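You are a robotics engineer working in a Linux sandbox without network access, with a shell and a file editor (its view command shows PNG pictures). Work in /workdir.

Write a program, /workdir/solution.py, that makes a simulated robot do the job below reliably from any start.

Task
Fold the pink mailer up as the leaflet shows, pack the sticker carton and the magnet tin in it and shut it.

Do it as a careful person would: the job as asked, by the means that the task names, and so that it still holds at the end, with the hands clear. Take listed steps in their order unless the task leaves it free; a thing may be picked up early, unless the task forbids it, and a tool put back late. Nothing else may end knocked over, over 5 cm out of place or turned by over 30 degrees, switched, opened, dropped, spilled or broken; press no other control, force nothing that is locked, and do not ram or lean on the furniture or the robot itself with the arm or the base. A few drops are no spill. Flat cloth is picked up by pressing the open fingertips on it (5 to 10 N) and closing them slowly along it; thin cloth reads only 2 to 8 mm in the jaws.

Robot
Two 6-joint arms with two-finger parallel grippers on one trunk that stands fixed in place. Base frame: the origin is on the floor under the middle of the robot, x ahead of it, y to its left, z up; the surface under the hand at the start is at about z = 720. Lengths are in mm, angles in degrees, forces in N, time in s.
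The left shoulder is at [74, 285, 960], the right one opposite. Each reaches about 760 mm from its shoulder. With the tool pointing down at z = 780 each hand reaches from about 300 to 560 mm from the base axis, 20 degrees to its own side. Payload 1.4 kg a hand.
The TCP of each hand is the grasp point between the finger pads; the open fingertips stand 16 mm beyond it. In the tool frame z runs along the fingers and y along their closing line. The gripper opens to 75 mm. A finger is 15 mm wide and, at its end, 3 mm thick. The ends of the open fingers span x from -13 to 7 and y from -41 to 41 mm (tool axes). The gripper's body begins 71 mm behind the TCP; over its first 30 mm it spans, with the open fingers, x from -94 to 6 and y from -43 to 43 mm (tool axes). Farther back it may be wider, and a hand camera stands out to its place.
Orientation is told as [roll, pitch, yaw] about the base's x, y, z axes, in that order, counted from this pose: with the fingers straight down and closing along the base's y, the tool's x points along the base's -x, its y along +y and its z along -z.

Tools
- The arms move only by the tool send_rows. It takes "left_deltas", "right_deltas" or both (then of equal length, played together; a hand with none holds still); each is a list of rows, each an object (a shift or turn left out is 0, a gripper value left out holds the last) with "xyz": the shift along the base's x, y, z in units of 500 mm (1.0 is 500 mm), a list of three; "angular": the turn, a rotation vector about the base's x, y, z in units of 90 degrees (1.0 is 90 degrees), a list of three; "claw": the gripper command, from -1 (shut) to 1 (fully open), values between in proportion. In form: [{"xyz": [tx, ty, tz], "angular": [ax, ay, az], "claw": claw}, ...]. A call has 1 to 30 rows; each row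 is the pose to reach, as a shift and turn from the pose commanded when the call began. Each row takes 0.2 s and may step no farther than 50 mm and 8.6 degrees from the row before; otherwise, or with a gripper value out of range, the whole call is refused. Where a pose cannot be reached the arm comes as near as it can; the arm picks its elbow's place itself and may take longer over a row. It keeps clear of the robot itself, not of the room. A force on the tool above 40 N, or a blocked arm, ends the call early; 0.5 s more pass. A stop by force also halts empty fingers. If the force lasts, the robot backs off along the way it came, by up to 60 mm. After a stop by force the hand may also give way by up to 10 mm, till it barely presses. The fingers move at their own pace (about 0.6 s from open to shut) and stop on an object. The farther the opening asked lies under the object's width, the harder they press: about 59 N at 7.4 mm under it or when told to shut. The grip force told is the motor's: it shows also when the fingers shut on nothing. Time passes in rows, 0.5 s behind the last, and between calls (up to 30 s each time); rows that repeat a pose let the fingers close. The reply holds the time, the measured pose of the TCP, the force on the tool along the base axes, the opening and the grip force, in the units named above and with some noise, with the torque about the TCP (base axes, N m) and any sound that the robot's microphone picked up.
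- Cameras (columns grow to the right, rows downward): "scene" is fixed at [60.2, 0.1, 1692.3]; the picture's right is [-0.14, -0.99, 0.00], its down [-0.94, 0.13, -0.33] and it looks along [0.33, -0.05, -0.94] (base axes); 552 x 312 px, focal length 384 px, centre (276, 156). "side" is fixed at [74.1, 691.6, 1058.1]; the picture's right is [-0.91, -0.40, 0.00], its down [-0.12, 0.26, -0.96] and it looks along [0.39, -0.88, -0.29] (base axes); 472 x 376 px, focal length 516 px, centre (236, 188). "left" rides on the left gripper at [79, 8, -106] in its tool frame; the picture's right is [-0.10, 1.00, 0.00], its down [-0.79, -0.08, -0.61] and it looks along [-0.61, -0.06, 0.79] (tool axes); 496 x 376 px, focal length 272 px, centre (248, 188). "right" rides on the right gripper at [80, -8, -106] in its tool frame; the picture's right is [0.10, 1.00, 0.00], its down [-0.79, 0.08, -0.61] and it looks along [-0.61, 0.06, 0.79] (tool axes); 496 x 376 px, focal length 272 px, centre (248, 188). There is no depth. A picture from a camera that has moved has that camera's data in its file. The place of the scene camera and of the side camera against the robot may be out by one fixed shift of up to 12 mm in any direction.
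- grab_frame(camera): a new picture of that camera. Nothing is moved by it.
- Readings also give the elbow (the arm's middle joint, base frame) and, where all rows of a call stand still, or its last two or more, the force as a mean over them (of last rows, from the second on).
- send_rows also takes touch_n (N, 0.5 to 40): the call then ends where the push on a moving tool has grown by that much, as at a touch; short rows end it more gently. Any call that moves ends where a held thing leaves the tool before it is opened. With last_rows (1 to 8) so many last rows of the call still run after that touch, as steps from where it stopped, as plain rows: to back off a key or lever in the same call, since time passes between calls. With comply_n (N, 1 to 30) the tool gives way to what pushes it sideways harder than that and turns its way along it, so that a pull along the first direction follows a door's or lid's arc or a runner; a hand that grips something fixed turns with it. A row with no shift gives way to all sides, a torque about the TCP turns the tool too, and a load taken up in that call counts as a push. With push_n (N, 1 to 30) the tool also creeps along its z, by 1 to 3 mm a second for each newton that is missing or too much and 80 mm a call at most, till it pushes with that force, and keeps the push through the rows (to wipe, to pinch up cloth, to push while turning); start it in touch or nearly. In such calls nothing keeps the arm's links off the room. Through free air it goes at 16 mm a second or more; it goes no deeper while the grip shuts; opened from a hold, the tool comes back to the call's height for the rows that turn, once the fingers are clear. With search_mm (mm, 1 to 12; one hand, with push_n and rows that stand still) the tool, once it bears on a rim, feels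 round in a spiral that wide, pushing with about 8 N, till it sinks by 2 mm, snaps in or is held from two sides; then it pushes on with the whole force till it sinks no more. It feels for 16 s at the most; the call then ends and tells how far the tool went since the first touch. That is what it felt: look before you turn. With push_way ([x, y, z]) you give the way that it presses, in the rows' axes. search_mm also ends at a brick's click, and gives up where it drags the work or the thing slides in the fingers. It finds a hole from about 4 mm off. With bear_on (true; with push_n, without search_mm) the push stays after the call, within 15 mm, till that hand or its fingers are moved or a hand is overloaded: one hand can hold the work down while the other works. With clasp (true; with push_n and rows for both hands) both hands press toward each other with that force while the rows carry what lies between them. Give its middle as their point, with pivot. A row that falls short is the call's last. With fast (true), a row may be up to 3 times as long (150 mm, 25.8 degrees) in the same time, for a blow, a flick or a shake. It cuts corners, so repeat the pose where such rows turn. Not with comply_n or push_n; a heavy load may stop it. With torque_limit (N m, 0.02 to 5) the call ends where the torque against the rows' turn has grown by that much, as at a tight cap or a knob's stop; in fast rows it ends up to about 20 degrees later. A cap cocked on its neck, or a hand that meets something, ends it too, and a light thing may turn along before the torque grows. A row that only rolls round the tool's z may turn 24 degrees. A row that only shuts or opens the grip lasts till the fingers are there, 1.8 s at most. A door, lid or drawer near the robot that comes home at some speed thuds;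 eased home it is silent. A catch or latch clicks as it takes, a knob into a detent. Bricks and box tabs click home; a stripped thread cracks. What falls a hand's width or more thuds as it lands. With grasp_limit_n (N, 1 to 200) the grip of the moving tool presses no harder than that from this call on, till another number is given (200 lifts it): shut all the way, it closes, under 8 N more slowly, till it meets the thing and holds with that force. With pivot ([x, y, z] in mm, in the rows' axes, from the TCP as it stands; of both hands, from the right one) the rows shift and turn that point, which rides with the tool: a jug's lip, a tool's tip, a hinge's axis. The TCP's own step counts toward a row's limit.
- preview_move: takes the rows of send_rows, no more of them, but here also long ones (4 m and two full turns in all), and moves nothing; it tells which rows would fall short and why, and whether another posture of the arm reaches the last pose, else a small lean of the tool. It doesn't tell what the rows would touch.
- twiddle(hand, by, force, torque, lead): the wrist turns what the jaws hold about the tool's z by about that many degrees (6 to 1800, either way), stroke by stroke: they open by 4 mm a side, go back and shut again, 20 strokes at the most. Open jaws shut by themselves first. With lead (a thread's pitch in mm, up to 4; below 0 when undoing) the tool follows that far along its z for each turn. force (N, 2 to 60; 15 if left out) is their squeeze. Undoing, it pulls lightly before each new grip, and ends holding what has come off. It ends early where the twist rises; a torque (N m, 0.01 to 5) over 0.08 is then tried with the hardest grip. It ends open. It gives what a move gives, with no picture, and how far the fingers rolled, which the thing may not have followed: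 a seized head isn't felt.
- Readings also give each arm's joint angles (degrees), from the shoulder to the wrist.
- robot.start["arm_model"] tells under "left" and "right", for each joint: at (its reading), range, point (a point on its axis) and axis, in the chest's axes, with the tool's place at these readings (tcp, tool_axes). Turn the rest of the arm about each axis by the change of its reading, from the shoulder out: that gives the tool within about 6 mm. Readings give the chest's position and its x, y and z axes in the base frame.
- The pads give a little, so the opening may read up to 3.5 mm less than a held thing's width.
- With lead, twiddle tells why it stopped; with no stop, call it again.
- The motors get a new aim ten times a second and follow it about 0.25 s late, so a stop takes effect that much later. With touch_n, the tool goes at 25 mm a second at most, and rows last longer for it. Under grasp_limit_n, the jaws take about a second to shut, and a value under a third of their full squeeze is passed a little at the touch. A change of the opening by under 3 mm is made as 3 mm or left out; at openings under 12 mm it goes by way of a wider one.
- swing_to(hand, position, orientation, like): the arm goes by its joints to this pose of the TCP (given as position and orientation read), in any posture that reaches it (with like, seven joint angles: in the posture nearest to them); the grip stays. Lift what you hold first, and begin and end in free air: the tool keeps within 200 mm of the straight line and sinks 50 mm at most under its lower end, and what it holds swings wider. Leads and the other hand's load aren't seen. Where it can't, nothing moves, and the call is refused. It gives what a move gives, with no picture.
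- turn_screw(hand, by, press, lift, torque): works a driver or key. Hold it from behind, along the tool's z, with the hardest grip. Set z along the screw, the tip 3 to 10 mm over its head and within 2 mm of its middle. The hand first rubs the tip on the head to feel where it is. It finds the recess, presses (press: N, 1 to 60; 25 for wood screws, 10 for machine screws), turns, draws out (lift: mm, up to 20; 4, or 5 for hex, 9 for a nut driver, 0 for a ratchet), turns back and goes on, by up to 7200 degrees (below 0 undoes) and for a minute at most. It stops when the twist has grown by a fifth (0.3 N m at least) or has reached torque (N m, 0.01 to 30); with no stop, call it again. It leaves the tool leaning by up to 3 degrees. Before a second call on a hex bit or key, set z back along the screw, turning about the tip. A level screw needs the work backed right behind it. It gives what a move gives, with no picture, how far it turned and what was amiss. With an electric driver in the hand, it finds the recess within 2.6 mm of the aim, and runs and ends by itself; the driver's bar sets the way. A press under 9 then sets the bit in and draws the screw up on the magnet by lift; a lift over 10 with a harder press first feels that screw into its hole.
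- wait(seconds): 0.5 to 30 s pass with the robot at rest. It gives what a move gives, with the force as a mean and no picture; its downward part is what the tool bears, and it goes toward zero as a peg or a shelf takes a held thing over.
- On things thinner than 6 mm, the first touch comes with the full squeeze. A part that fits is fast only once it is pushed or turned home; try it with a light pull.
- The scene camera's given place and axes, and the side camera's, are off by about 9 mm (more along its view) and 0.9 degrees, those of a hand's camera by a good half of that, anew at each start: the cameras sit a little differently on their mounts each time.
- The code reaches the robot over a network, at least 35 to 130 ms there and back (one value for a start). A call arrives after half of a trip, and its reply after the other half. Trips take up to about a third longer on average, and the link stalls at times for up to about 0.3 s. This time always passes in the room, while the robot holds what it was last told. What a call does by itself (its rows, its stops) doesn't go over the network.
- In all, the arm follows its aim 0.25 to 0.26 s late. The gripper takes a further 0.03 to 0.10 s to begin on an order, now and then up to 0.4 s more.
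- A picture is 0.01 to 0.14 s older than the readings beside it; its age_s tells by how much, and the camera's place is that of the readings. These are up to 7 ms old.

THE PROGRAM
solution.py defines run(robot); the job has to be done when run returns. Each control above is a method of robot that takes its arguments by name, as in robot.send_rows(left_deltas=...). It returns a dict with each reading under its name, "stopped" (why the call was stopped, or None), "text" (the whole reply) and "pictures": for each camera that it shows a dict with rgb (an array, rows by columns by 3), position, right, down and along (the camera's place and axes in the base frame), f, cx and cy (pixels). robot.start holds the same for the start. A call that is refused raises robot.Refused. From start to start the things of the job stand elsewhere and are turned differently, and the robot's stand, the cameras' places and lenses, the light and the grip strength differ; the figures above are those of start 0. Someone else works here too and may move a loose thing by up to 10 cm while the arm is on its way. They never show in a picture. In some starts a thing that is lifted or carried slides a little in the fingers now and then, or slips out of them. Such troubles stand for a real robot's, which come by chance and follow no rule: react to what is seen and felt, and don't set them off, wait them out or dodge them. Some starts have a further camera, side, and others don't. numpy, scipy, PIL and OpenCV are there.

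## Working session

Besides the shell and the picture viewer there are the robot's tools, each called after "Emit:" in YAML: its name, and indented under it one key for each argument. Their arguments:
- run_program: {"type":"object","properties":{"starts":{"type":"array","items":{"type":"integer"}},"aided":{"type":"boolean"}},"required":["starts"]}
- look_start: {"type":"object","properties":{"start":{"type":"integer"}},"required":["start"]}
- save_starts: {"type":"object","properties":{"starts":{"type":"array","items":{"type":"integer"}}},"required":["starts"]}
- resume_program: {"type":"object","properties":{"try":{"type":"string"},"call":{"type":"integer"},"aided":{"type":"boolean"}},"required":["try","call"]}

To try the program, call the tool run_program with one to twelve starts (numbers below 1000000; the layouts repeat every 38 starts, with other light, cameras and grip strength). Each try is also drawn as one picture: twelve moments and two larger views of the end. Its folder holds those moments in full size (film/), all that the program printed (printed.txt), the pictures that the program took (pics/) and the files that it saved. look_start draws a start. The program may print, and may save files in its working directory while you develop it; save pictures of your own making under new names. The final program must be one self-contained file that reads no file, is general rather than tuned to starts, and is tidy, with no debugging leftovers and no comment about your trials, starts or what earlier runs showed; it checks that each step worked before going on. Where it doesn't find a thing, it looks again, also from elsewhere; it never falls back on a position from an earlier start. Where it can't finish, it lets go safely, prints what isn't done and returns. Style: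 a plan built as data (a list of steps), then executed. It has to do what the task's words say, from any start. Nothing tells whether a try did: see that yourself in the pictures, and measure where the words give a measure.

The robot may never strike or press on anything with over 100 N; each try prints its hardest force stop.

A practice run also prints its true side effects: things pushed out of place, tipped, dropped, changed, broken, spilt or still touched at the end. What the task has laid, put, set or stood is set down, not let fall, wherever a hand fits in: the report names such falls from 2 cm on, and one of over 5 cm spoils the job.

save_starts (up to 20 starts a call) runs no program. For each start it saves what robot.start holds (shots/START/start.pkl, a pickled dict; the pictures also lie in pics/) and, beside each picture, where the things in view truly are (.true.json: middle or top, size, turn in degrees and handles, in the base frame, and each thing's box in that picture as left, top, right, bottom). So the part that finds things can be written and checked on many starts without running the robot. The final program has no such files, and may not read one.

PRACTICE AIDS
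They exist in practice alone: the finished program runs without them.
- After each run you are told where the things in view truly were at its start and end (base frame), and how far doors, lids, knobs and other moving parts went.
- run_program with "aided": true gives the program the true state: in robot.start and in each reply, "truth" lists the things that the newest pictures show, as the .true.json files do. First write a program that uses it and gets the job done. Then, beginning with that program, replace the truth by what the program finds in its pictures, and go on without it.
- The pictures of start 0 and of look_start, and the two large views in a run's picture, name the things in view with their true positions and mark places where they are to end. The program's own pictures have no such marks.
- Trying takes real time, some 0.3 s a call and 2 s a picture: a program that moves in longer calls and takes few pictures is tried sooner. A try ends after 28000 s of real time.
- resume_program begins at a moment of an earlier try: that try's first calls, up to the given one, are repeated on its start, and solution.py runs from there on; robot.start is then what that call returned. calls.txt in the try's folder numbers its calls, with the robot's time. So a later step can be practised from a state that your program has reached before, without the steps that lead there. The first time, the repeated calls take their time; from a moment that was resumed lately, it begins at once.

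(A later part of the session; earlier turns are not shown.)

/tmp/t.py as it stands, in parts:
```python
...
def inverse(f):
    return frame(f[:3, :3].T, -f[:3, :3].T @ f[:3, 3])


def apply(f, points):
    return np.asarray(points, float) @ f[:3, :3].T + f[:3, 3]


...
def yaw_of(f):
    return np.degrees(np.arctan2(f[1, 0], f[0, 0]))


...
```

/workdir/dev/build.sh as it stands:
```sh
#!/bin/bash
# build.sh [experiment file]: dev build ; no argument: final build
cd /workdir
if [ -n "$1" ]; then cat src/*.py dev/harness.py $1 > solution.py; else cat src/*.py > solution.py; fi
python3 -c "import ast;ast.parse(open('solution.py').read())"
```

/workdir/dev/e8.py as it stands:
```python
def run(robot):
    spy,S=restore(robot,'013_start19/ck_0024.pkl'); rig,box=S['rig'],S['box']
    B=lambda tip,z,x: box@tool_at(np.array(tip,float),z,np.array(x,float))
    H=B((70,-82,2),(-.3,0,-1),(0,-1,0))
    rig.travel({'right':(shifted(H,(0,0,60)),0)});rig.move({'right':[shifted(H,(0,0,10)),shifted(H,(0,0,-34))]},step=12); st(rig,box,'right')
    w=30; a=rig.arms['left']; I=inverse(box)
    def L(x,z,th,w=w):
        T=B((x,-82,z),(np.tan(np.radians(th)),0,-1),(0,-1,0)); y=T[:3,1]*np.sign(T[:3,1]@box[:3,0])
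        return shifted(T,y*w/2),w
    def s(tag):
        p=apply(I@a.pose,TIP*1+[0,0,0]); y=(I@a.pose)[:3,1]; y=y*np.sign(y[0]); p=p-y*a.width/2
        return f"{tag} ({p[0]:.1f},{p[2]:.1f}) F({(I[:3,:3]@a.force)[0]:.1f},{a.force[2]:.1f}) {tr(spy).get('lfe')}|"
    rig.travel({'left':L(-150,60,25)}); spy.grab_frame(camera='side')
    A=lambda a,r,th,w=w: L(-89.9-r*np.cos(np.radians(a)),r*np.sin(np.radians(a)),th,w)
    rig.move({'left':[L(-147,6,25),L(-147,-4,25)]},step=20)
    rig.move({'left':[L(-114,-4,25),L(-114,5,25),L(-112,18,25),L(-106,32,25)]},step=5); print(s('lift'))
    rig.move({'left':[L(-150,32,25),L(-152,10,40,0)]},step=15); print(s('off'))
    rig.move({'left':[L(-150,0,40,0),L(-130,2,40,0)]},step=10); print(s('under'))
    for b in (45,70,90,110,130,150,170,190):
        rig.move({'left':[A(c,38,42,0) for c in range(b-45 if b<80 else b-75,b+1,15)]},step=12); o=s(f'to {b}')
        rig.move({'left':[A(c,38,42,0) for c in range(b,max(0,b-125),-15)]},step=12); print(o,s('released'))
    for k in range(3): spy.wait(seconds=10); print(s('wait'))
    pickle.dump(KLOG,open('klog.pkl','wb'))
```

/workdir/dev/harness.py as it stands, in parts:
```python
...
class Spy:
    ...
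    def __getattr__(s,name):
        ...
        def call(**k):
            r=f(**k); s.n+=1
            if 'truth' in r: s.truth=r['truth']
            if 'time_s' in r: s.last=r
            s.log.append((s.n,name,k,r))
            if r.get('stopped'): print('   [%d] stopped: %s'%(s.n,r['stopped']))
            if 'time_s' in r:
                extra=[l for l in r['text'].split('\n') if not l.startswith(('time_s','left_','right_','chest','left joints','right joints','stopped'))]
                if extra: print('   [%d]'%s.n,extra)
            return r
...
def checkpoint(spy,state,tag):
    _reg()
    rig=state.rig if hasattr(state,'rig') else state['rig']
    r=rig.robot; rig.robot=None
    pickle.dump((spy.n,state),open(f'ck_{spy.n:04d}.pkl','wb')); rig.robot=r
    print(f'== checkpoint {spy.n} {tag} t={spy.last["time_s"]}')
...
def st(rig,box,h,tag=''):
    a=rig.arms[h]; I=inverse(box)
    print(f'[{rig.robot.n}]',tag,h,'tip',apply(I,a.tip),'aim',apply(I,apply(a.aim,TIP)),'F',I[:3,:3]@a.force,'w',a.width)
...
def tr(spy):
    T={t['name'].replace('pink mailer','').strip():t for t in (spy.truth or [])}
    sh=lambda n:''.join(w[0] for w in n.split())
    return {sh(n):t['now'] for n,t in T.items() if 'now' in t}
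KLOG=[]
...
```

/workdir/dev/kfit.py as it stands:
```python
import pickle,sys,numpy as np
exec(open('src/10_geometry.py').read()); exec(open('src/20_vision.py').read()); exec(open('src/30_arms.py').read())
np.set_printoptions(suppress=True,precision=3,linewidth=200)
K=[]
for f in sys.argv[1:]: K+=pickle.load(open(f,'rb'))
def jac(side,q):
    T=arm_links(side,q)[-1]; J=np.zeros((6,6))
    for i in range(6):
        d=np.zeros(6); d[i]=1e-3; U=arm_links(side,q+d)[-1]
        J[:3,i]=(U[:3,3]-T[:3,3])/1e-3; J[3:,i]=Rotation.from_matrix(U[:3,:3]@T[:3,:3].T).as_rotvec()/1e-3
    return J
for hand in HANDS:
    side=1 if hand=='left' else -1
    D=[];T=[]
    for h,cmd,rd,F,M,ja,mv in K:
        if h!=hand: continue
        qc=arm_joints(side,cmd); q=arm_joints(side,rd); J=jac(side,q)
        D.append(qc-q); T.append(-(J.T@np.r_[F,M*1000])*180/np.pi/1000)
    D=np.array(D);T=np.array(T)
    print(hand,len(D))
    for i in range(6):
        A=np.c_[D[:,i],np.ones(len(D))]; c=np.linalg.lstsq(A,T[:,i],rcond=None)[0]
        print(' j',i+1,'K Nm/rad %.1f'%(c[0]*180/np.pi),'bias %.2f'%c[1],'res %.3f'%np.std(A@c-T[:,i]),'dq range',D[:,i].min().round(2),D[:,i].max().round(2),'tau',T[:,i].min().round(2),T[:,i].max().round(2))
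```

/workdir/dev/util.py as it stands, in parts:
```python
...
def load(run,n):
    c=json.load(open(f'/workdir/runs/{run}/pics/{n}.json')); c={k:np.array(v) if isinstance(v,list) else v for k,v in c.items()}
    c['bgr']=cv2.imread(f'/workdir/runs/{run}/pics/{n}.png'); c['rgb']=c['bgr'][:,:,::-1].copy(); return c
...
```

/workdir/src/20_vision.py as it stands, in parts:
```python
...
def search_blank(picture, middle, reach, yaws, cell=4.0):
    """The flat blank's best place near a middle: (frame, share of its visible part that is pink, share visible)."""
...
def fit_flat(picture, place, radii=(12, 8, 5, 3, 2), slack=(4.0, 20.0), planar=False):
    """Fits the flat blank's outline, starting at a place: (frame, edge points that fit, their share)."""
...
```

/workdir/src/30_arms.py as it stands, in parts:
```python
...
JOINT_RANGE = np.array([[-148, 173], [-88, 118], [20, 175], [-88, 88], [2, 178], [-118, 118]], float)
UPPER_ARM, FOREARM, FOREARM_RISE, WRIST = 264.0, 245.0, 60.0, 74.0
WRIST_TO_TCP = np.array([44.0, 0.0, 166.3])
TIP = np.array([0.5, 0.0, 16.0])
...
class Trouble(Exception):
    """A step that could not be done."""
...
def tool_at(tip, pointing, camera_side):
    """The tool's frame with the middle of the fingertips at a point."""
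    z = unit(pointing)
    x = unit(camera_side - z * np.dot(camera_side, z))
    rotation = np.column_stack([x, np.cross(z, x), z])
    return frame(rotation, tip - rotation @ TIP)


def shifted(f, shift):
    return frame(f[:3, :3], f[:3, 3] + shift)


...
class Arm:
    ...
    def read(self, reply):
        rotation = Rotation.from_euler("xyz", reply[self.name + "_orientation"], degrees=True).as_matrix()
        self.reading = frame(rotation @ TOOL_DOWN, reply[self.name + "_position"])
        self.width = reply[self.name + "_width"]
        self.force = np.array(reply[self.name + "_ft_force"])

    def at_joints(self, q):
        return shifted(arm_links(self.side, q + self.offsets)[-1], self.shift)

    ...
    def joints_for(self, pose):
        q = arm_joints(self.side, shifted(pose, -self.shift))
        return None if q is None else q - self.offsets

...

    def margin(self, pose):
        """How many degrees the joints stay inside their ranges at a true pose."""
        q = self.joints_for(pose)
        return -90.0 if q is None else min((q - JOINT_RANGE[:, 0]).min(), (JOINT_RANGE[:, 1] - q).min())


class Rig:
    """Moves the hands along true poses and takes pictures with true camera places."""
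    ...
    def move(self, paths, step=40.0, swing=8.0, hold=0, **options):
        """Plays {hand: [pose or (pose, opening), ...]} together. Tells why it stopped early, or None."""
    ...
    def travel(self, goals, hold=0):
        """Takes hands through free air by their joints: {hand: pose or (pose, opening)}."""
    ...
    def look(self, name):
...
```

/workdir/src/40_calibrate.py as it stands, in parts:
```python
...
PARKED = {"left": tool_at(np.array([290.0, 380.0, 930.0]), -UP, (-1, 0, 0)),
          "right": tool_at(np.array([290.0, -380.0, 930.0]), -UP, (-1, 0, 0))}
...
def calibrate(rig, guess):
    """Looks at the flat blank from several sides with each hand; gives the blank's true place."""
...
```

Emit:
resume_program:
  try: "013_start19"
  call: 24
  aided: true

```text
start 19: the program ran to its end; ended at 118 s after 27 calls; force stops 0; side effects: order box front is still touched; picture: runs/019_start19/film.png
truly, at the start (base frame, mm): pink mailer middle [436.0, -38.0, 721.0], turned -84.0 degrees; sticker carton middle [576.0, 327.0, 728.0], turned -65.0 degrees; pink mailer inside top [440.0, -37.0, 723.0], turned -84.0 degrees; magnet tin middle [585.0, -243.0, 728.0], turned -157.0 degrees; pink mailer left front ear middle [339.0, 67.0, 721.0], turned to -0.0 degrees (shut 90.0, open 0.0); pink mailer left inner wall middle [415.0, 149.0, 721.0], turned to 0.0 degrees (shut 90.0, open 0.0); pink mailer left wall top middle [418.0, 117.0, 721.0], turned to 0.0 degrees (shut 90.0, open 0.0); pink mailer left outer wall middle [422.0, 85.0, 721.0], turned to -0.0 degrees (shut 90.0, open 0.0); pink mailer front wall middle [351.0, -47.0, 721.0], turned to -0.0 degrees (shut 90.0, open 0.0); pink mailer left back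 ear middle [507.0, 86.0, 721.0], turned to 0.0 degrees (shut 90.0, open 0.0); pink mailer back wall middle [521.0, -28.0, 721.0], turned to -0.0 degrees (shut 90.0, open 0.0); pink mailer left lid wing middle [594.0, 85.0, 721.0], turned to 0.0 degrees (shut 90.0, open 0.0); pink mailer right front ear middle [365.0, -161.0, 721.0], turned to 0.0 degrees (shut 90.0, open 0.0); pink mailer right outer wall middle [450.0, -160.0, 721.0], turned to -0.0 degrees (shut 90.0, open 0.0); pink mailer right inner wall middle [457.0, -225.0, 721.0], turned to 0.0 degrees (shut 90.0, open 0.0); pink mailer lid middle [605.0, -19.0, 721.0], turned to 0.0 degrees (shut 90.0, open 0.0)
truly, at the end (base frame, mm): pink mailer middle [436.0, -36.0, 722.0], turned -83.0 degrees; sticker carton middle [576.0, 327.0, 728.0], turned -65.0 degrees; pink mailer inside top [440.0, -36.0, 723.0], turned -83.0 degrees; magnet tin middle [585.0, -243.0, 728.0], turned -157.0 degrees; pink mailer right front ear middle [365.0, -160.0, 722.0], turned to 0.0 degrees (shut 90.0, open 0.0); pink mailer left front ear middle [338.0, 68.0, 724.0], turned to 5.7 degrees (shut 90.0, open 0.0); pink mailer front wall middle [350.0, -46.0, 721.0], turned to -0.0 degrees (shut 90.0, open 0.0); pink mailer right outer wall middle [450.0, -159.0, 722.0], turned to 0.0 degrees (shut 90.0, open 0.0); pink mailer left outer wall middle [421.0, 86.0, 722.0], turned to -0.0 degrees (shut 90.0, open 0.0); pink mailer left wall top middle [417.0, 118.0, 722.0], turned to -0.0 degrees (shut 90.0, open 0.0); pink mailer right wall top middle [454.0, -191.0, 722.0], turned to -0.0 degrees (shut 90.0, open 0.0); pink mailer left inner wall middle [414.0, 150.0, 722.0], turned to 0.0 degrees (shut 90.0, open 0.0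); pink mailer right inner wall middle [458.0, -223.0, 722.0], turned to -0.0 degrees (shut 90.0, open 0.0); pink mailer right back ear middle [533.0, -141.0, 722.0], turned to -0.0 degrees (shut 90.0, open 0.0); pink mailer left back ear middle [506.0, 88.0, 722.0], turned to -0.0 degrees (shut 90.0, open 0.0); pink mailer back wall middle [521.0, -26.0, 722.0], turned to -0.0 degrees (shut 90.0, open 0.0)
truly, parts that move: pink mailer left front ear turns from 90 (shut) to 0 (open) degrees: -0 at the start, -0 to 23.1 on the way, 5.7 at the end; pink mailer left inner wall turns from 90 (shut) to 0 (open) degrees: 0 at the start, 0 to 0 on the way, 0 at the end; pink mailer left wall top turns from 90 (shut) to 0 (open) degrees: 0 at the start, 0 to 0 on the way, -0 at the end; pink mailer left outer wall turns from 90 (shut) to 0 (open) degrees: -0 at the start, -0 to -0 on the way, -0 at the end; pink mailer front wall turns from 90 (shut) to 0 (open) degrees: -0 at the start, -0 to -0 on the way, -0 at the end; pink mailer left back ear turns from 90 (shut) to 0 (open) degrees: 0 at the start, 0 to 0 on the way, -0 at the end; pink mailer back wall turns from 90 (shut) to 0 (open) degrees: -0 at the start, -0 to -0 on the way, -0 at the end; pink mailer left lid wing turns from 90 (shut) to 0 (open) degrees: 0 at the start, 0 to 0 on the way, 0 at the end
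[26]  right tip [ 70.9 -80.6  -0.3] aim [ 70. -82. -32.] F [ 5.6 -4.9 19.8] w 0.0
lift (-133.7,19.3) F(-3.4,-1.8) 23.1|
off (-151.9,10.7) F(1.1,3.9) 5.3|
under (-140.4,-2.2) F(-4.5,1.2) 1.4|
to 45 (-125.3,20.7) F(-0.7,0.3) 6.3| released (-126.8,10.5) F(-0.5,1.6) 6.3|
to 70 (-103.7,33.3) F(0.4,-1.8) 6.3| released (-125.8,7.4) F(-1.3,2.2) 6.3|
to 90 (-90.8,36.0) F(-0.3,-0.3) 6.3| released (-126.6,10.1) F(0.7,1.4) 6.3|
to 110 (-76.5,37.4) F(-0.9,0.9) 6.3| released (-127.2,4.3) F(0.2,0.8) 5.7|
to 130 (-67.0,30.8) F(-0.7,-1.5) 5.7| released (-126.3,7.5) F(0.0,2.5) 5.7|
to 150 (-57.8,19.5) F(0.4,1.2) 5.7| released (-122.6,20.2) F(-0.7,0.7) 5.7|
to 170 (-52.8,8.3) F(-0.3,0.9) 5.7| released (-114.0,29.1) F(0.1,0.7) 5.7|
to 190 (-52.3,0.6) F(-0.8,5.0) 5.7| released (-102.7,33.0) F(1.0,-0.6) 5.7|
wait (-102.7,33.0) F(1.0,-0.6) 5.7|
wait (-102.7,33.0) F(1.0,-0.6) 5.7|
wait (-102.7,33.0) F(1.0,-0.6) 5.7|
```

```bash
cd /workdir && python3 - <<'EOF'
s=open('dev/e8.py').read()
s=s.replace("""L(-106,32,25)]},step=5); print(s('lift'))""","""L(-106,32,25),L(-98,42,25),L(-88,52,25)]},step=5); print(s('lift'))""")
s=s.replace("""[L(-150,32,25),L(-152,10,40,0)]""","""[L(-150,45,25),L(-152,10,30,0)]""").replace("[L(-150,0,40,0),L(-130,2,40,0)]","[L(-150,0,30,0),L(-128,0,30,0)]")
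s=s.replace("""    pickle.dump(KLOG""","""    rig.move({'right':[shifted(H,(0,0,60))],'left':[shifted(a.aim,(0,0,60))]})
    KLOG.clear()
    for h,sd in (('left',1),('right',-1)):
      for P,pt,cam in (((420,290*sd,720),(0,0,-1),(-1,0,0)),((400,280*sd,720),(.2,-.3*sd,-1),(-1,-.5*sd,0))):
        T=tool_at(np.array(P,float),pt,np.array(cam,float))
        rig.travel({h:shifted(T,(0,0,40))})
        for d in ((0,0,-15),(0,0,-30),(15,0,-30),(0,15,-30),(-15,0,-30),(0,-15,-30),(0,0,-30),(0,0,-10),(0,0,10)):
            rig.move({h:[shifted(T,d)]},step=15,hold=3)
    pickle.dump(KLOG""").replace("range(3): spy.wait","range(1): spy.wait")
open('dev/e8.py','w').write(s)
EOF
dev/build.sh dev/e8.py
```

```text
(no output)
```

Emit:
resume_program:
  try: "013_start19"
  call: 24
  aided: true

```text
start 19: the program ran to its end; ended at 166 s after 66 calls; force stops 1, the hardest at 40 N; side effects: none; picture: runs/020_start19/film.png
truly, at the start (base frame, mm): pink mailer middle [436.0, -38.0, 721.0], turned -84.0 degrees; sticker carton middle [576.0, 327.0, 728.0], turned -65.0 degrees; pink mailer inside top [440.0, -37.0, 723.0], turned -84.0 degrees; magnet tin middle [585.0, -243.0, 728.0], turned -157.0 degrees; pink mailer left front ear middle [339.0, 67.0, 721.0], turned to -0.0 degrees (shut 90.0, open 0.0); pink mailer left inner wall middle [415.0, 149.0, 721.0], turned to 0.0 degrees (shut 90.0, open 0.0); pink mailer left wall top middle [418.0, 117.0, 721.0], turned to 0.0 degrees (shut 90.0, open 0.0); pink mailer left outer wall middle [422.0, 85.0, 721.0], turned to -0.0 degrees (shut 90.0, open 0.0); pink mailer front wall middle [351.0, -47.0, 721.0], turned to -0.0 degrees (shut 90.0, open 0.0); pink mailer left back ear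 middle [507.0, 86.0, 721.0], turned to 0.0 degrees (shut 90.0, open 0.0); pink mailer back wall middle [521.0, -28.0, 721.0], turned to -0.0 degrees (shut 90.0, open 0.0); pink mailer left lid wing middle [594.0, 85.0, 721.0], turned to 0.0 degrees (shut 90.0, open 0.0); pink mailer right front ear middle [365.0, -161.0, 721.0], turned to 0.0 degrees (shut 90.0, open 0.0); pink mailer right outer wall middle [450.0, -160.0, 721.0], turned to -0.0 degrees (shut 90.0, open 0.0); pink mailer right inner wall middle [457.0, -225.0, 721.0], turned to 0.0 degrees (shut 90.0, open 0.0); pink mailer lid middle [605.0, -19.0, 721.0], turned to 0.0 degrees (shut 90.0, open 0.0)
truly, at the end (base frame, mm): pink mailer middle [436.0, -37.0, 722.0], turned -83.0 degrees; sticker carton middle [576.0, 327.0, 728.0], turned -65.0 degrees; pink mailer inside top [440.0, -36.0, 723.0], turned -83.0 degrees; magnet tin middle [585.0, -243.0, 728.0], turned -157.0 degrees; pink mailer right inner wall middle [457.0, -224.0, 722.0], turned to -0.0 degrees (shut 90.0, open 0.0); pink mailer right wall top middle [454.0, -192.0, 722.0], turned to -0.0 degrees (shut 90.0, open 0.0); pink mailer right front ear middle [365.0, -161.0, 722.0], turned to 0.0 degrees (shut 90.0, open 0.0); pink mailer right outer wall middle [450.0, -159.0, 722.0], turned to 0.0 degrees (shut 90.0, open 0.0); pink mailer left inner wall middle [414.0, 150.0, 722.0], turned to -0.0 degrees (shut 90.0, open 0.0); pink mailer left wall top middle [418.0, 118.0, 722.0], turned to -0.0 degrees (shut 90.0, open 0.0); pink mailer right back ear middle [533.0, -141.0, 722.0], turned to -0.0 degrees (shut 90.0, open 0.0); pink mailer left outer wall middle [421.0, 85.0, 722.0], turned to -0.0 degrees (shut 90.0, open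 0.0); pink mailer left back ear middle [506.0, 87.0, 722.0], turned to -0.0 degrees (shut 90.0, open 0.0); pink mailer front wall middle [351.0, -47.0, 721.0], turned to 0.0 degrees (shut 90.0, open 0.0); pink mailer left front ear middle [341.0, 42.0, 746.0], turned to 92.6 degrees (shut 90.0, open 0.0); pink mailer right lid wing middle [618.0, -120.0, 721.0], turned to 0.0 degrees (shut 90.0, open 0.0)
truly, parts that move: pink mailer left front ear turns from 90 (shut) to 0 (open) degrees: -0 at the start, -0 to 172 on the way, 92.6 at the end; pink mailer left inner wall turns from 90 (shut) to 0 (open) degrees: 0 at the start, 0 to 0 on the way, -0 at the end; pink mailer left wall top turns from 90 (shut) to 0 (open) degrees: 0 at the start, 0 to 0 on the way, -0 at the end; pink mailer left outer wall turns from 90 (shut) to 0 (open) degrees: -0 at the start, -0 to -0 on the way, -0 at the end; pink mailer front wall turns from 90 (shut) to 0 (open) degrees: -0 at the start, -0 to -0 on the way, 0 at the end; pink mailer left back ear turns from 90 (shut) to 0 (open) degrees: 0 at the start, 0 to 0 on the way, -0 at the end; pink mailer back wall turns from 90 (shut) to 0 (open) degrees: -0 at the start, -0 to -0 on the way, -0 at the end; pink mailer left lid wing turns from 90 (shut) to 0 (open) degrees: 0 at the start, 0 to 0 on the way, -0 at the end
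 F(-2.0,1.1) 105.4| released (-129.0,3.3) F(1.0,1.0) 52.4|
to 130 (-67.4,29.2) F(-1.3,1.1) 125.4| released (-126.4,6.7) F(0.5,2.7) 63.6|
to 150 (-58.4,21.5) F(-0.4,1.6) 143.9| released (-121.9,20.3) F(-0.6,1.6) 73.6|
to 170 (-51.3,10.9) F(-0.9,1.8) 163.9| released (-113.1,29.8) F(0.6,0.1) 85.1|
to 190 (-51.1,5.0) F(-2.9,8.7) 172.0| released (-101.9,33.1) F(1.7,-0.5) 92.7|
wait (-101.9,33.1) F(1.7,-0.5) 92.6|
   [52] stopped: stopped in row 5 (left hand): the force on the tool passed its limit at 40 N (the readings are from after the stop); the commanded pose is now the measured one
   [52] ['stops so far: 1, the hardest at 40 N']
   [53] ['stops so far: 1, the hardest at 40 N']
   [54] ['stops so far: 1, the hardest at 40 N']
   [55] ['stops so far: 1, the hardest at 40 N']
   [56] ['stops so far: 1, the hardest at 40 N']
   [57] ['stops so far: 1, the hardest at 40 N']
   [58] ['stops so far: 1, the hardest at 40 N']
   [59] ['stops so far: 1, the hardest at 40 N']
   [60] ['stops so far: 1, the hardest at 40 N']
   [61] ['stops so far: 1, the hardest at 40 N']
   [62] ['stops so far: 1, the hardest at 40 N']
   [63] ['stops so far: 1, the hardest at 40 N']
   [64] ['stops so far: 1, the hardest at 40 N']
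   [65] ['stops so far: 1, the hardest at 40 N']
   [66] ['stops so far: 1, the hardest at 40 N']
   [67] ['stops so far: 1, the hardest at 40 N']
   [68] ['stops so far: 1, the hardest at 40 N']
   [69] ['stops so far: 1, the hardest at 40 N']
   [70] ['stops so far: 1, the hardest at 40 N']
   [71] ['stops so far: 1, the hardest at 40 N']
   [72] ['stops so far: 1, the hardest at 40 N']
   [73] ['stops so far: 1, the hardest at 40 N']
   [74] ['stops so far: 1, the hardest at 40 N']
   [75] ['stops so far: 1, the hardest at 40 N']
   [76] ['stops so far: 1, the hardest at 40 N']
   [77] ['stops so far: 1, the hardest at 40 N']
   [78] ['stops so far: 1, the hardest at 40 N']
   [79] ['stops so far: 1, the hardest at 40 N']
   [80] ['stops so far: 1, the hardest at 40 N']
   [81] ['stops so far: 1, the hardest at 40 N']
   [82] ['stops so far: 1, the hardest at 40 N']
   [83] ['stops so far: 1, the hardest at 40 N']
   [84] ['stops so far: 1, the hardest at 40 N']
   [85] ['stops so far: 1, the hardest at 40 N']
   [86] ['stops so far: 1, the hardest at 40 N']
   [87] ['stops so far: 1, the hardest at 40 N']
   [88] ['stops so far: 1, the hardest at 40 N']
   [89] ['stops so far: 1, the hardest at 40 N']
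   [90] ['stops so far: 1, the hardest at 40 N']
```

```bash
cd /workdir && head -14 runs/020_start19/printed.txt; python3 dev/kfit.py runs/020_start19/klog.pkl; sed -i "s/'right joints','stopped'))/'right joints','stopped','stops so far'))/" dev/harness.py; python3 - <<'EOF'
import pickle,numpy as np
np.set_printoptions(suppress=True,precision=1,linewidth=200)
K=pickle.load(open('runs/020_start19/klog.pkl','rb'))
for h,c,r,F,M,ja,mv in K:
    if mv: print(h,c[:3,3],(c-r)[:3,3],F,M*10)
EOF
```

```text
[26]  right tip [ 70.8 -81.2  -0.4] aim [ 70. -82. -32.] F [ 6.  -4.9 20.7] w 0.0
lift (-101.9,48.6) F(-1.8,1.1) 73.3|
off (-150.6,11.6) F(0.1,1.6) 33.6|
under (-128.1,2.5) F(-0.7,-0.1) 33.6|
to 45 (-118.9,23.3) F(-1.0,-2.2) 46.7| released (-125.7,11.0) F(-0.5,1.6) 34.9|
to 70 (-106.3,31.4) F(-0.7,-1.6) 65.0| released (-126.6,7.7) F(-1.0,0.9) 33.7|
to 90 (-94.3,33.8) F(-1.7,0.4) 83.5| released (-126.6,9.8) F(1.4,1.9) 40.5|
to 110 (-79.7,35.6) F(-2.0,1.1) 105.4| released (-129.0,3.3) F(1.0,1.0) 52.4|
to 130 (-67.4,29.2) F(-1.3,1.1) 125.4| released (-126.4,6.7) F(0.5,2.7) 63.6|
to 150 (-58.4,21.5) F(-0.4,1.6) 143.9| released (-121.9,20.3) F(-0.6,1.6) 73.6|
to 170 (-51.3,10.9) F(-0.9,1.8) 163.9| released (-113.1,29.8) F(0.6,0.1) 85.1|
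to 190 (-51.1,5.0) F(-2.9,8.7) 172.0| released (-101.9,33.1) F(1.7,-0.5) 92.7|
wait (-101.9,33.1) F(1.7,-0.5) 92.6|
   [52] stopped: stopped in row 5 (left hand): the force on the tool passed its limit at 40 N (the readings are from after the stop); the commanded pose is now the measured one
left 40
 j 1 K Nm/rad 70.9 bias 0.11 res 0.243 dq range -1.0 2.23 tau -0.85 2.9
 j 2 K Nm/rad 63.1 bias 0.77 res 0.531 dq range -0.78 4.02 tau -0.55 5.52
 j 3 K Nm/rad 78.3 bias -0.09 res 0.251 dq range -0.91 1.73 tau -0.92 2.46
 j 4 K Nm/rad 13.4 bias 0.16 res 0.320 dq range -7.63 1.09 tau -1.7 0.46
 j 5 K Nm/rad 9.7 bias -0.01 res 0.194 dq range -2.02 4.57 tau -0.39 1.09
 j 6 K Nm/rad 9.0 bias 0.00 res 0.043 dq range -1.03 0.83 tau -0.28 0.17
right 40
 j 1 K Nm/rad 86.9 bias -0.32 res 0.251 dq range -0.76 2.57 tau -1.21 3.89
 j 2 K Nm/rad 73.3 bias 0.72 res 0.513 dq range -1.01 3.91 tau -0.56 6.11
 j 3 K Nm/rad 61.0 bias 0.01 res 0.365 dq range -0.08 2.55 tau -1.19 2.83
 j 4 K Nm/rad 10.9 bias -0.11 res 0.303 dq range -7.53 1.01 tau -1.8 0.32
 j 5 K Nm/rad 10.3 bias -0.24 res 0.165 dq range -0.63 6.21 tau -0.68 0.99
 j 6 K Nm/rad 9.8 bias -0.02 res 0.044 dq range -1.0 1.23 tau -0.18 0.24
left [425.9 289.1 779.8] [ 0.3 -0.2  1.3] [-2.7 -0.2  0.5] [-0.6 -0.1  0.3]
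left [427.7 288.  736. ] [0. 0. 0.] [-0.2 -1.2  0.4] [-0.1 -0.3 -0.3]
left [426.4 289.1 709.5] [ -1.7   0.7 -24.7] [-3.4 -0.4 13.2] [ 0.5  0.3 -0.1]
left [441.4 289.1 709.7] [ 12.1   0.4 -24.9] [-3.   0.9 11. ] [ 0.4 -0.7  0. ]
left [426.8 304.2 709.5] [ -1.8  12.8 -24.9] [-0.6 -2.2 14.2] [ 1.1 -0.3 -0.3]
left [411.5 289.2 709.4] [-15.4   1.2 -25. ] [ 1.2  0.3 13.6] [ 0.3  1.4 -0.1]
left [426.1 274.1 709.6] [ -1.8 -10.8 -24.5] [-1.9  2.9 12.8] [-0.2  0.8 -0.5]
left [426.4 289.1 709.5] [ -1.6   0.6 -24.7] [-1.2  0.2 12.5] [0.9 0.5 0. ]
left [426.3 289.1 729.6] [-1.9  0.6 -5.8] [ 2.6 -1.4  2.6] [0.7 0.7 0.4]
left [426.1 289.1 749.7] [0.6 0.5 5.3] [ 0.7 -0.5 -0.4] [ 0.2 -0.1  0.1]
left [404.3 284.9 781.8] [2.  0.9 4.4] [-0.1 -0.2 -1.8] [ 0.4 -0.3  0. ]
left [404.7 285.  726.5] [ -0.3   0.2 -11. ] [-2.5  0.7  7.5] [ 0.4  0.7 -0.3]
left [404.8 285.  711.4] [ -0.2  -0.  -25.4] [-6.   3.1 18.2] [ 1.2  0.5 -0.8]
left [419.7 284.9 711.6] [ 13.2   0.  -25.5] [-6.8  4.  18.9] [ 1.6 -0.7  0. ]
left [405.2 300.1 711.4] [ -0.2  12.5 -25.5] [-0.5  0.4 15. ] [1.  0.2 0.2]
left [389.9 285.  711.3] [-14.1  -0.8 -25.2] [-1.7  6.7 17.5] [ 0.   0.6 -0.4]
left [404.4 269.9 711.4] [ -0.9 -12.8 -25.2] [-6.6  9.  21.1] [ 0.7  0.8 -0.9]
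left [404.8 285.  711.4] [ -0.5  -0.  -25.2] [-4.1  4.  17.6] [0.8 1.6 0.1]
left [404.7 284.9 731.6] [-0.8  0.  -6. ] [1.5 3.7 4.6] [-0.6  1.4  0.4]
left [404.5 284.9 751.7] [-2.   2.   1.5] [ 1.6  1.4 -0.2] [-0.3 -0.2 -0.1]
right [ 418.1 -288.7  777.8] [-1.6 -0.9  1.4] [-3.3  0.7 -0.1] [ 0.5 -0.7 -0.6]
right [ 418.2 -288.7  722.8] [ -1.3  -2.  -11.9] [-2.8  0.7  7.4] [ 0.2 -0.4  0.1]
right [ 418.3 -288.7  707.8] [ -1.3  -1.9 -26.1] [-2.9 -0.5 14.6] [ 0.1 -0.2  0.2]
right [ 433.2 -288.7  707.8] [ 12.3  -1.6 -27.1] [-3.  -0.2 13.9] [ 0.  -0.9  0.1]
right [ 418.4 -273.9  707.7] [ -1.5  10.1 -26.7] [-0.4 -4.2 15.1] [ 0.9 -0.9  0.2]
right [ 403.3 -288.8  707.8] [-15.3  -1.7 -26.4] [ 1.5  0.4 15.6] [-0.3  0.9 -0.2]
right [ 418.1 -303.6  707.8] [ -1.4 -14.2 -26. ] [-2.9  3.2 14.1] [ 0.  -1.1  0.3]
right [ 418.3 -288.7  707.8] [ -1.6  -2.4 -26.4] [-3.3 -1.9 15.5] [ 1.  -1.7  0. ]
right [ 418.2 -288.7  727.8] [-1.7 -2.7 -7.1] [ 2.1 -0.5  5.5] [ 0.6  0.2 -0.1]
right [ 418.2 -288.7  747.8] [ 0.2 -3.4  5.8] [ 1.   0.  -0.7] [ 0.5 -0.1  0.2]
right [ 394.8 -282.5  773.9] [ 0.1 -0.8  4.5] [ 1.6  0.1 -0.5] [-0.3  0.6  0.1]
right [ 395.  -282.5  718.9] [ -1.   -2.2 -12.2] [-3.6 -2.5 10.9] [-0.3  0.4  0.4]
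right [ 395.  -282.5  703.9] [ -0.9  -1.6 -25.6] [-6.4 -5.1 21.8] [-0.2 -0.2  0.8]
right [ 410.  -282.5  703.9] [ 13.   -1.4 -26.4] [-7.5 -6.6 20.7] [-0.4 -1.7 -0.1]
right [ 395.2 -267.7  703.8] [ -1.1  11.5 -26.6] [ -4.5 -12.   22.2] [1.  1.1 0.5]
right [ 380.  -282.5  703.8] [-15.1  -1.3 -25.6] [-1.  -5.3 18.4] [ 0.5  1.8 -0.3]
right [ 394.8 -297.3  704. ] [ -0.9 -14.3 -25.3] [-4.6 -0.3 15.1] [-0.4 -0.8 -0.6]
right [ 395.  -282.5  703.9] [ -1.   -1.1 -25.4] [-3.5 -7.4 18.6] [ 1.3 -0.2 -0.2]
right [ 394.9 -282.5  723.9] [-1.2 -1.7 -7. ] [ 1.  -3.   6.6] [1.  1.1 0.2]
right [ 394.9 -282.5  743.9] [-1.4 -4.   2.9] [ 0.9 -0.3 -1. ] [ 0.7 -0.2  0.3]
```

```bash
cd /workdir
python3 - <<'EOF'
s=open('src/30_arms.py').read()
s=s.replace('''UPPER_ARM, FOREARM''','''JOINT_STIFFNESS = np.array([80, 80, 80, 10, 10, 10]) * 1000.0
UPPER_ARM, FOREARM''',1)
s=s.replace('''    def margin(self, pose):''','''    def pressing(self, pose, force):
        """The aim at which the soft arm, held at a pose, presses with a force at its fingertips."""
        q = self.joints_for(pose)
        if q is None:
            raise Trouble(f"the {self.name} hand cannot reach")
        tip = apply(self.at_joints(q), TIP)
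        levers = np.array([apply(self.at_joints(q + 0.01 * step), TIP) - tip for step in np.eye(6)]) / np.radians(0.01)
        return self.at_joints(q + np.degrees(levers @ force / JOINT_STIFFNESS))

    def margin(self, pose):''')
open('src/30_arms.py','w').write(s)
EOF
cat > dev/e9.py <<'EOF'
def run(robot):
    spy=Spy(robot); rig=Rig(spy)
    rig.travel(PARKED)
    p=rig.look('scene'); g,_,_=search_blank(p,(400,-50),330,np.arange(0,360,5),cell=6); g,_,_=fit_flat(p,g,(5,3,2),planar=True)
    box=calibrate(rig,g); print(box[:3,3],yaw_of(box))
    checkpoint(spy,dict(rig=rig,box=box),'cal')
    B=lambda tip,z,x: box@tool_at(np.array(tip,float),z,np.array(x,float))
    r=rig.arms['right']; a=rig.arms['left']; I=inverse(box); R=box[:3,:3]
    H=B((70,-82,2),(-.3,0,-1),(0,-1,0))
    rig.travel({'right':(shifted(H,(0,0,60)),0)});rig.move({'right':[shifted(H,(0,0,10))]}); rig.move({'right':[shifted(H,(0,0,-4)),r.pressing(H,(0,0,-16))]},step=6); st(rig,box,'right')
    w=30
    def L(x,z,th,w=w,f=(0,0)):
        T=B((x,-82,z),(np.tan(np.radians(th)),0,-1),(0,-1,0)); y=T[:3,1]*np.sign(T[:3,1]@box[:3,0])
        return a.pressing(shifted(T,y*w/2),R@(f[0],0,f[1])),w
    def s(tag):
        p=apply(I@a.pose,TIP*1+[0,0,0]); y=(I@a.pose)[:3,1]; y=y*np.sign(y[0]); p=p-y*a.width/2
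        return f"{tag} ({p[0]:.1f},{p[2]:.1f}) F({(I[:3,:3]@a.force)[0]:.1f},{a.force[2]:.1f}) {tr(spy).get('lfe')}|"
    rig.travel({'left':L(-150,60,25)}); spy.grab_frame(camera='left')
    def A(b,r,th,w=w,f=0):
        c,s_=np.cos(np.radians(b)),np.sin(np.radians(b)); return L(-89.9-r*c,r*s_,th,w,(f*c,-f*s_))
    rig.move({'left':[L(-148,8,20)]}); rig.move({'left':[L(-148,0,20,f=(0,-3))]},step=5); print(s('down'))
    rig.move({'left':[L(-142,0,20,f=(7,-3))]},step=5); print(s('push'))
    rig.move({'left':[A(b,52,20,f=6) for b in (0,10,20,30,40,50,60)]},step=5); print(s('lift'))
    rig.move({'left':[L(-150,50,25),L(-152,10,30,0)]},step=15); print(s('off'))
    rig.move({'left':[L(-150,3,30,0),L(-128,3,30,0)]},step=10)
    rig.move({'left':[A(c,38,42,0) for c in range(15,166,15)]},step=10); print(s('over'))
    rig.move({'left':[A(c,38,42,0) for c in range(165,60,-15)]},step=12); print(s('rel'))
    rig.move({'left':[A(c,38,42,0) for c in range(75,166,15)]},step=10); print(s('over'))
    spy.wait(seconds=20)
    rig.move({'left':[A(c,38,42,0) for c in range(165,60,-15)]},step=12); print(s('rel 20s'))
    rig.move({'left':[A(c,38,42,0) for c in range(75,166,15)]+[L(-52,5,42,0,(0,-10))]},step=8); print(s('pressed'))
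    rig.move({'left':[A(c,38,42,0) for c in range(165,60,-15)]},step=12); print(s('rel'))
    rig.move({'left':[L(-110,80,20,0),L(-70,80,0,0),L(-70,42,0,0)]})
    for b in (65,45,25,5):
        rig.move({'left':[A(c+5,42,0,0) for c in range(105,b-1,-20)]},step=12); o=s('back')
        rig.move({'left':[A(c+5,42,0,0) for c in range(b,116,20)]},step=12); print(o,s('rel'))
    rig.move({'right':[shifted(H,(0,0,60))],'left':[shifted(a.aim,(0,0,60))]})
EOF
dev/build.sh dev/e9.py
```

```text
(no output)
```

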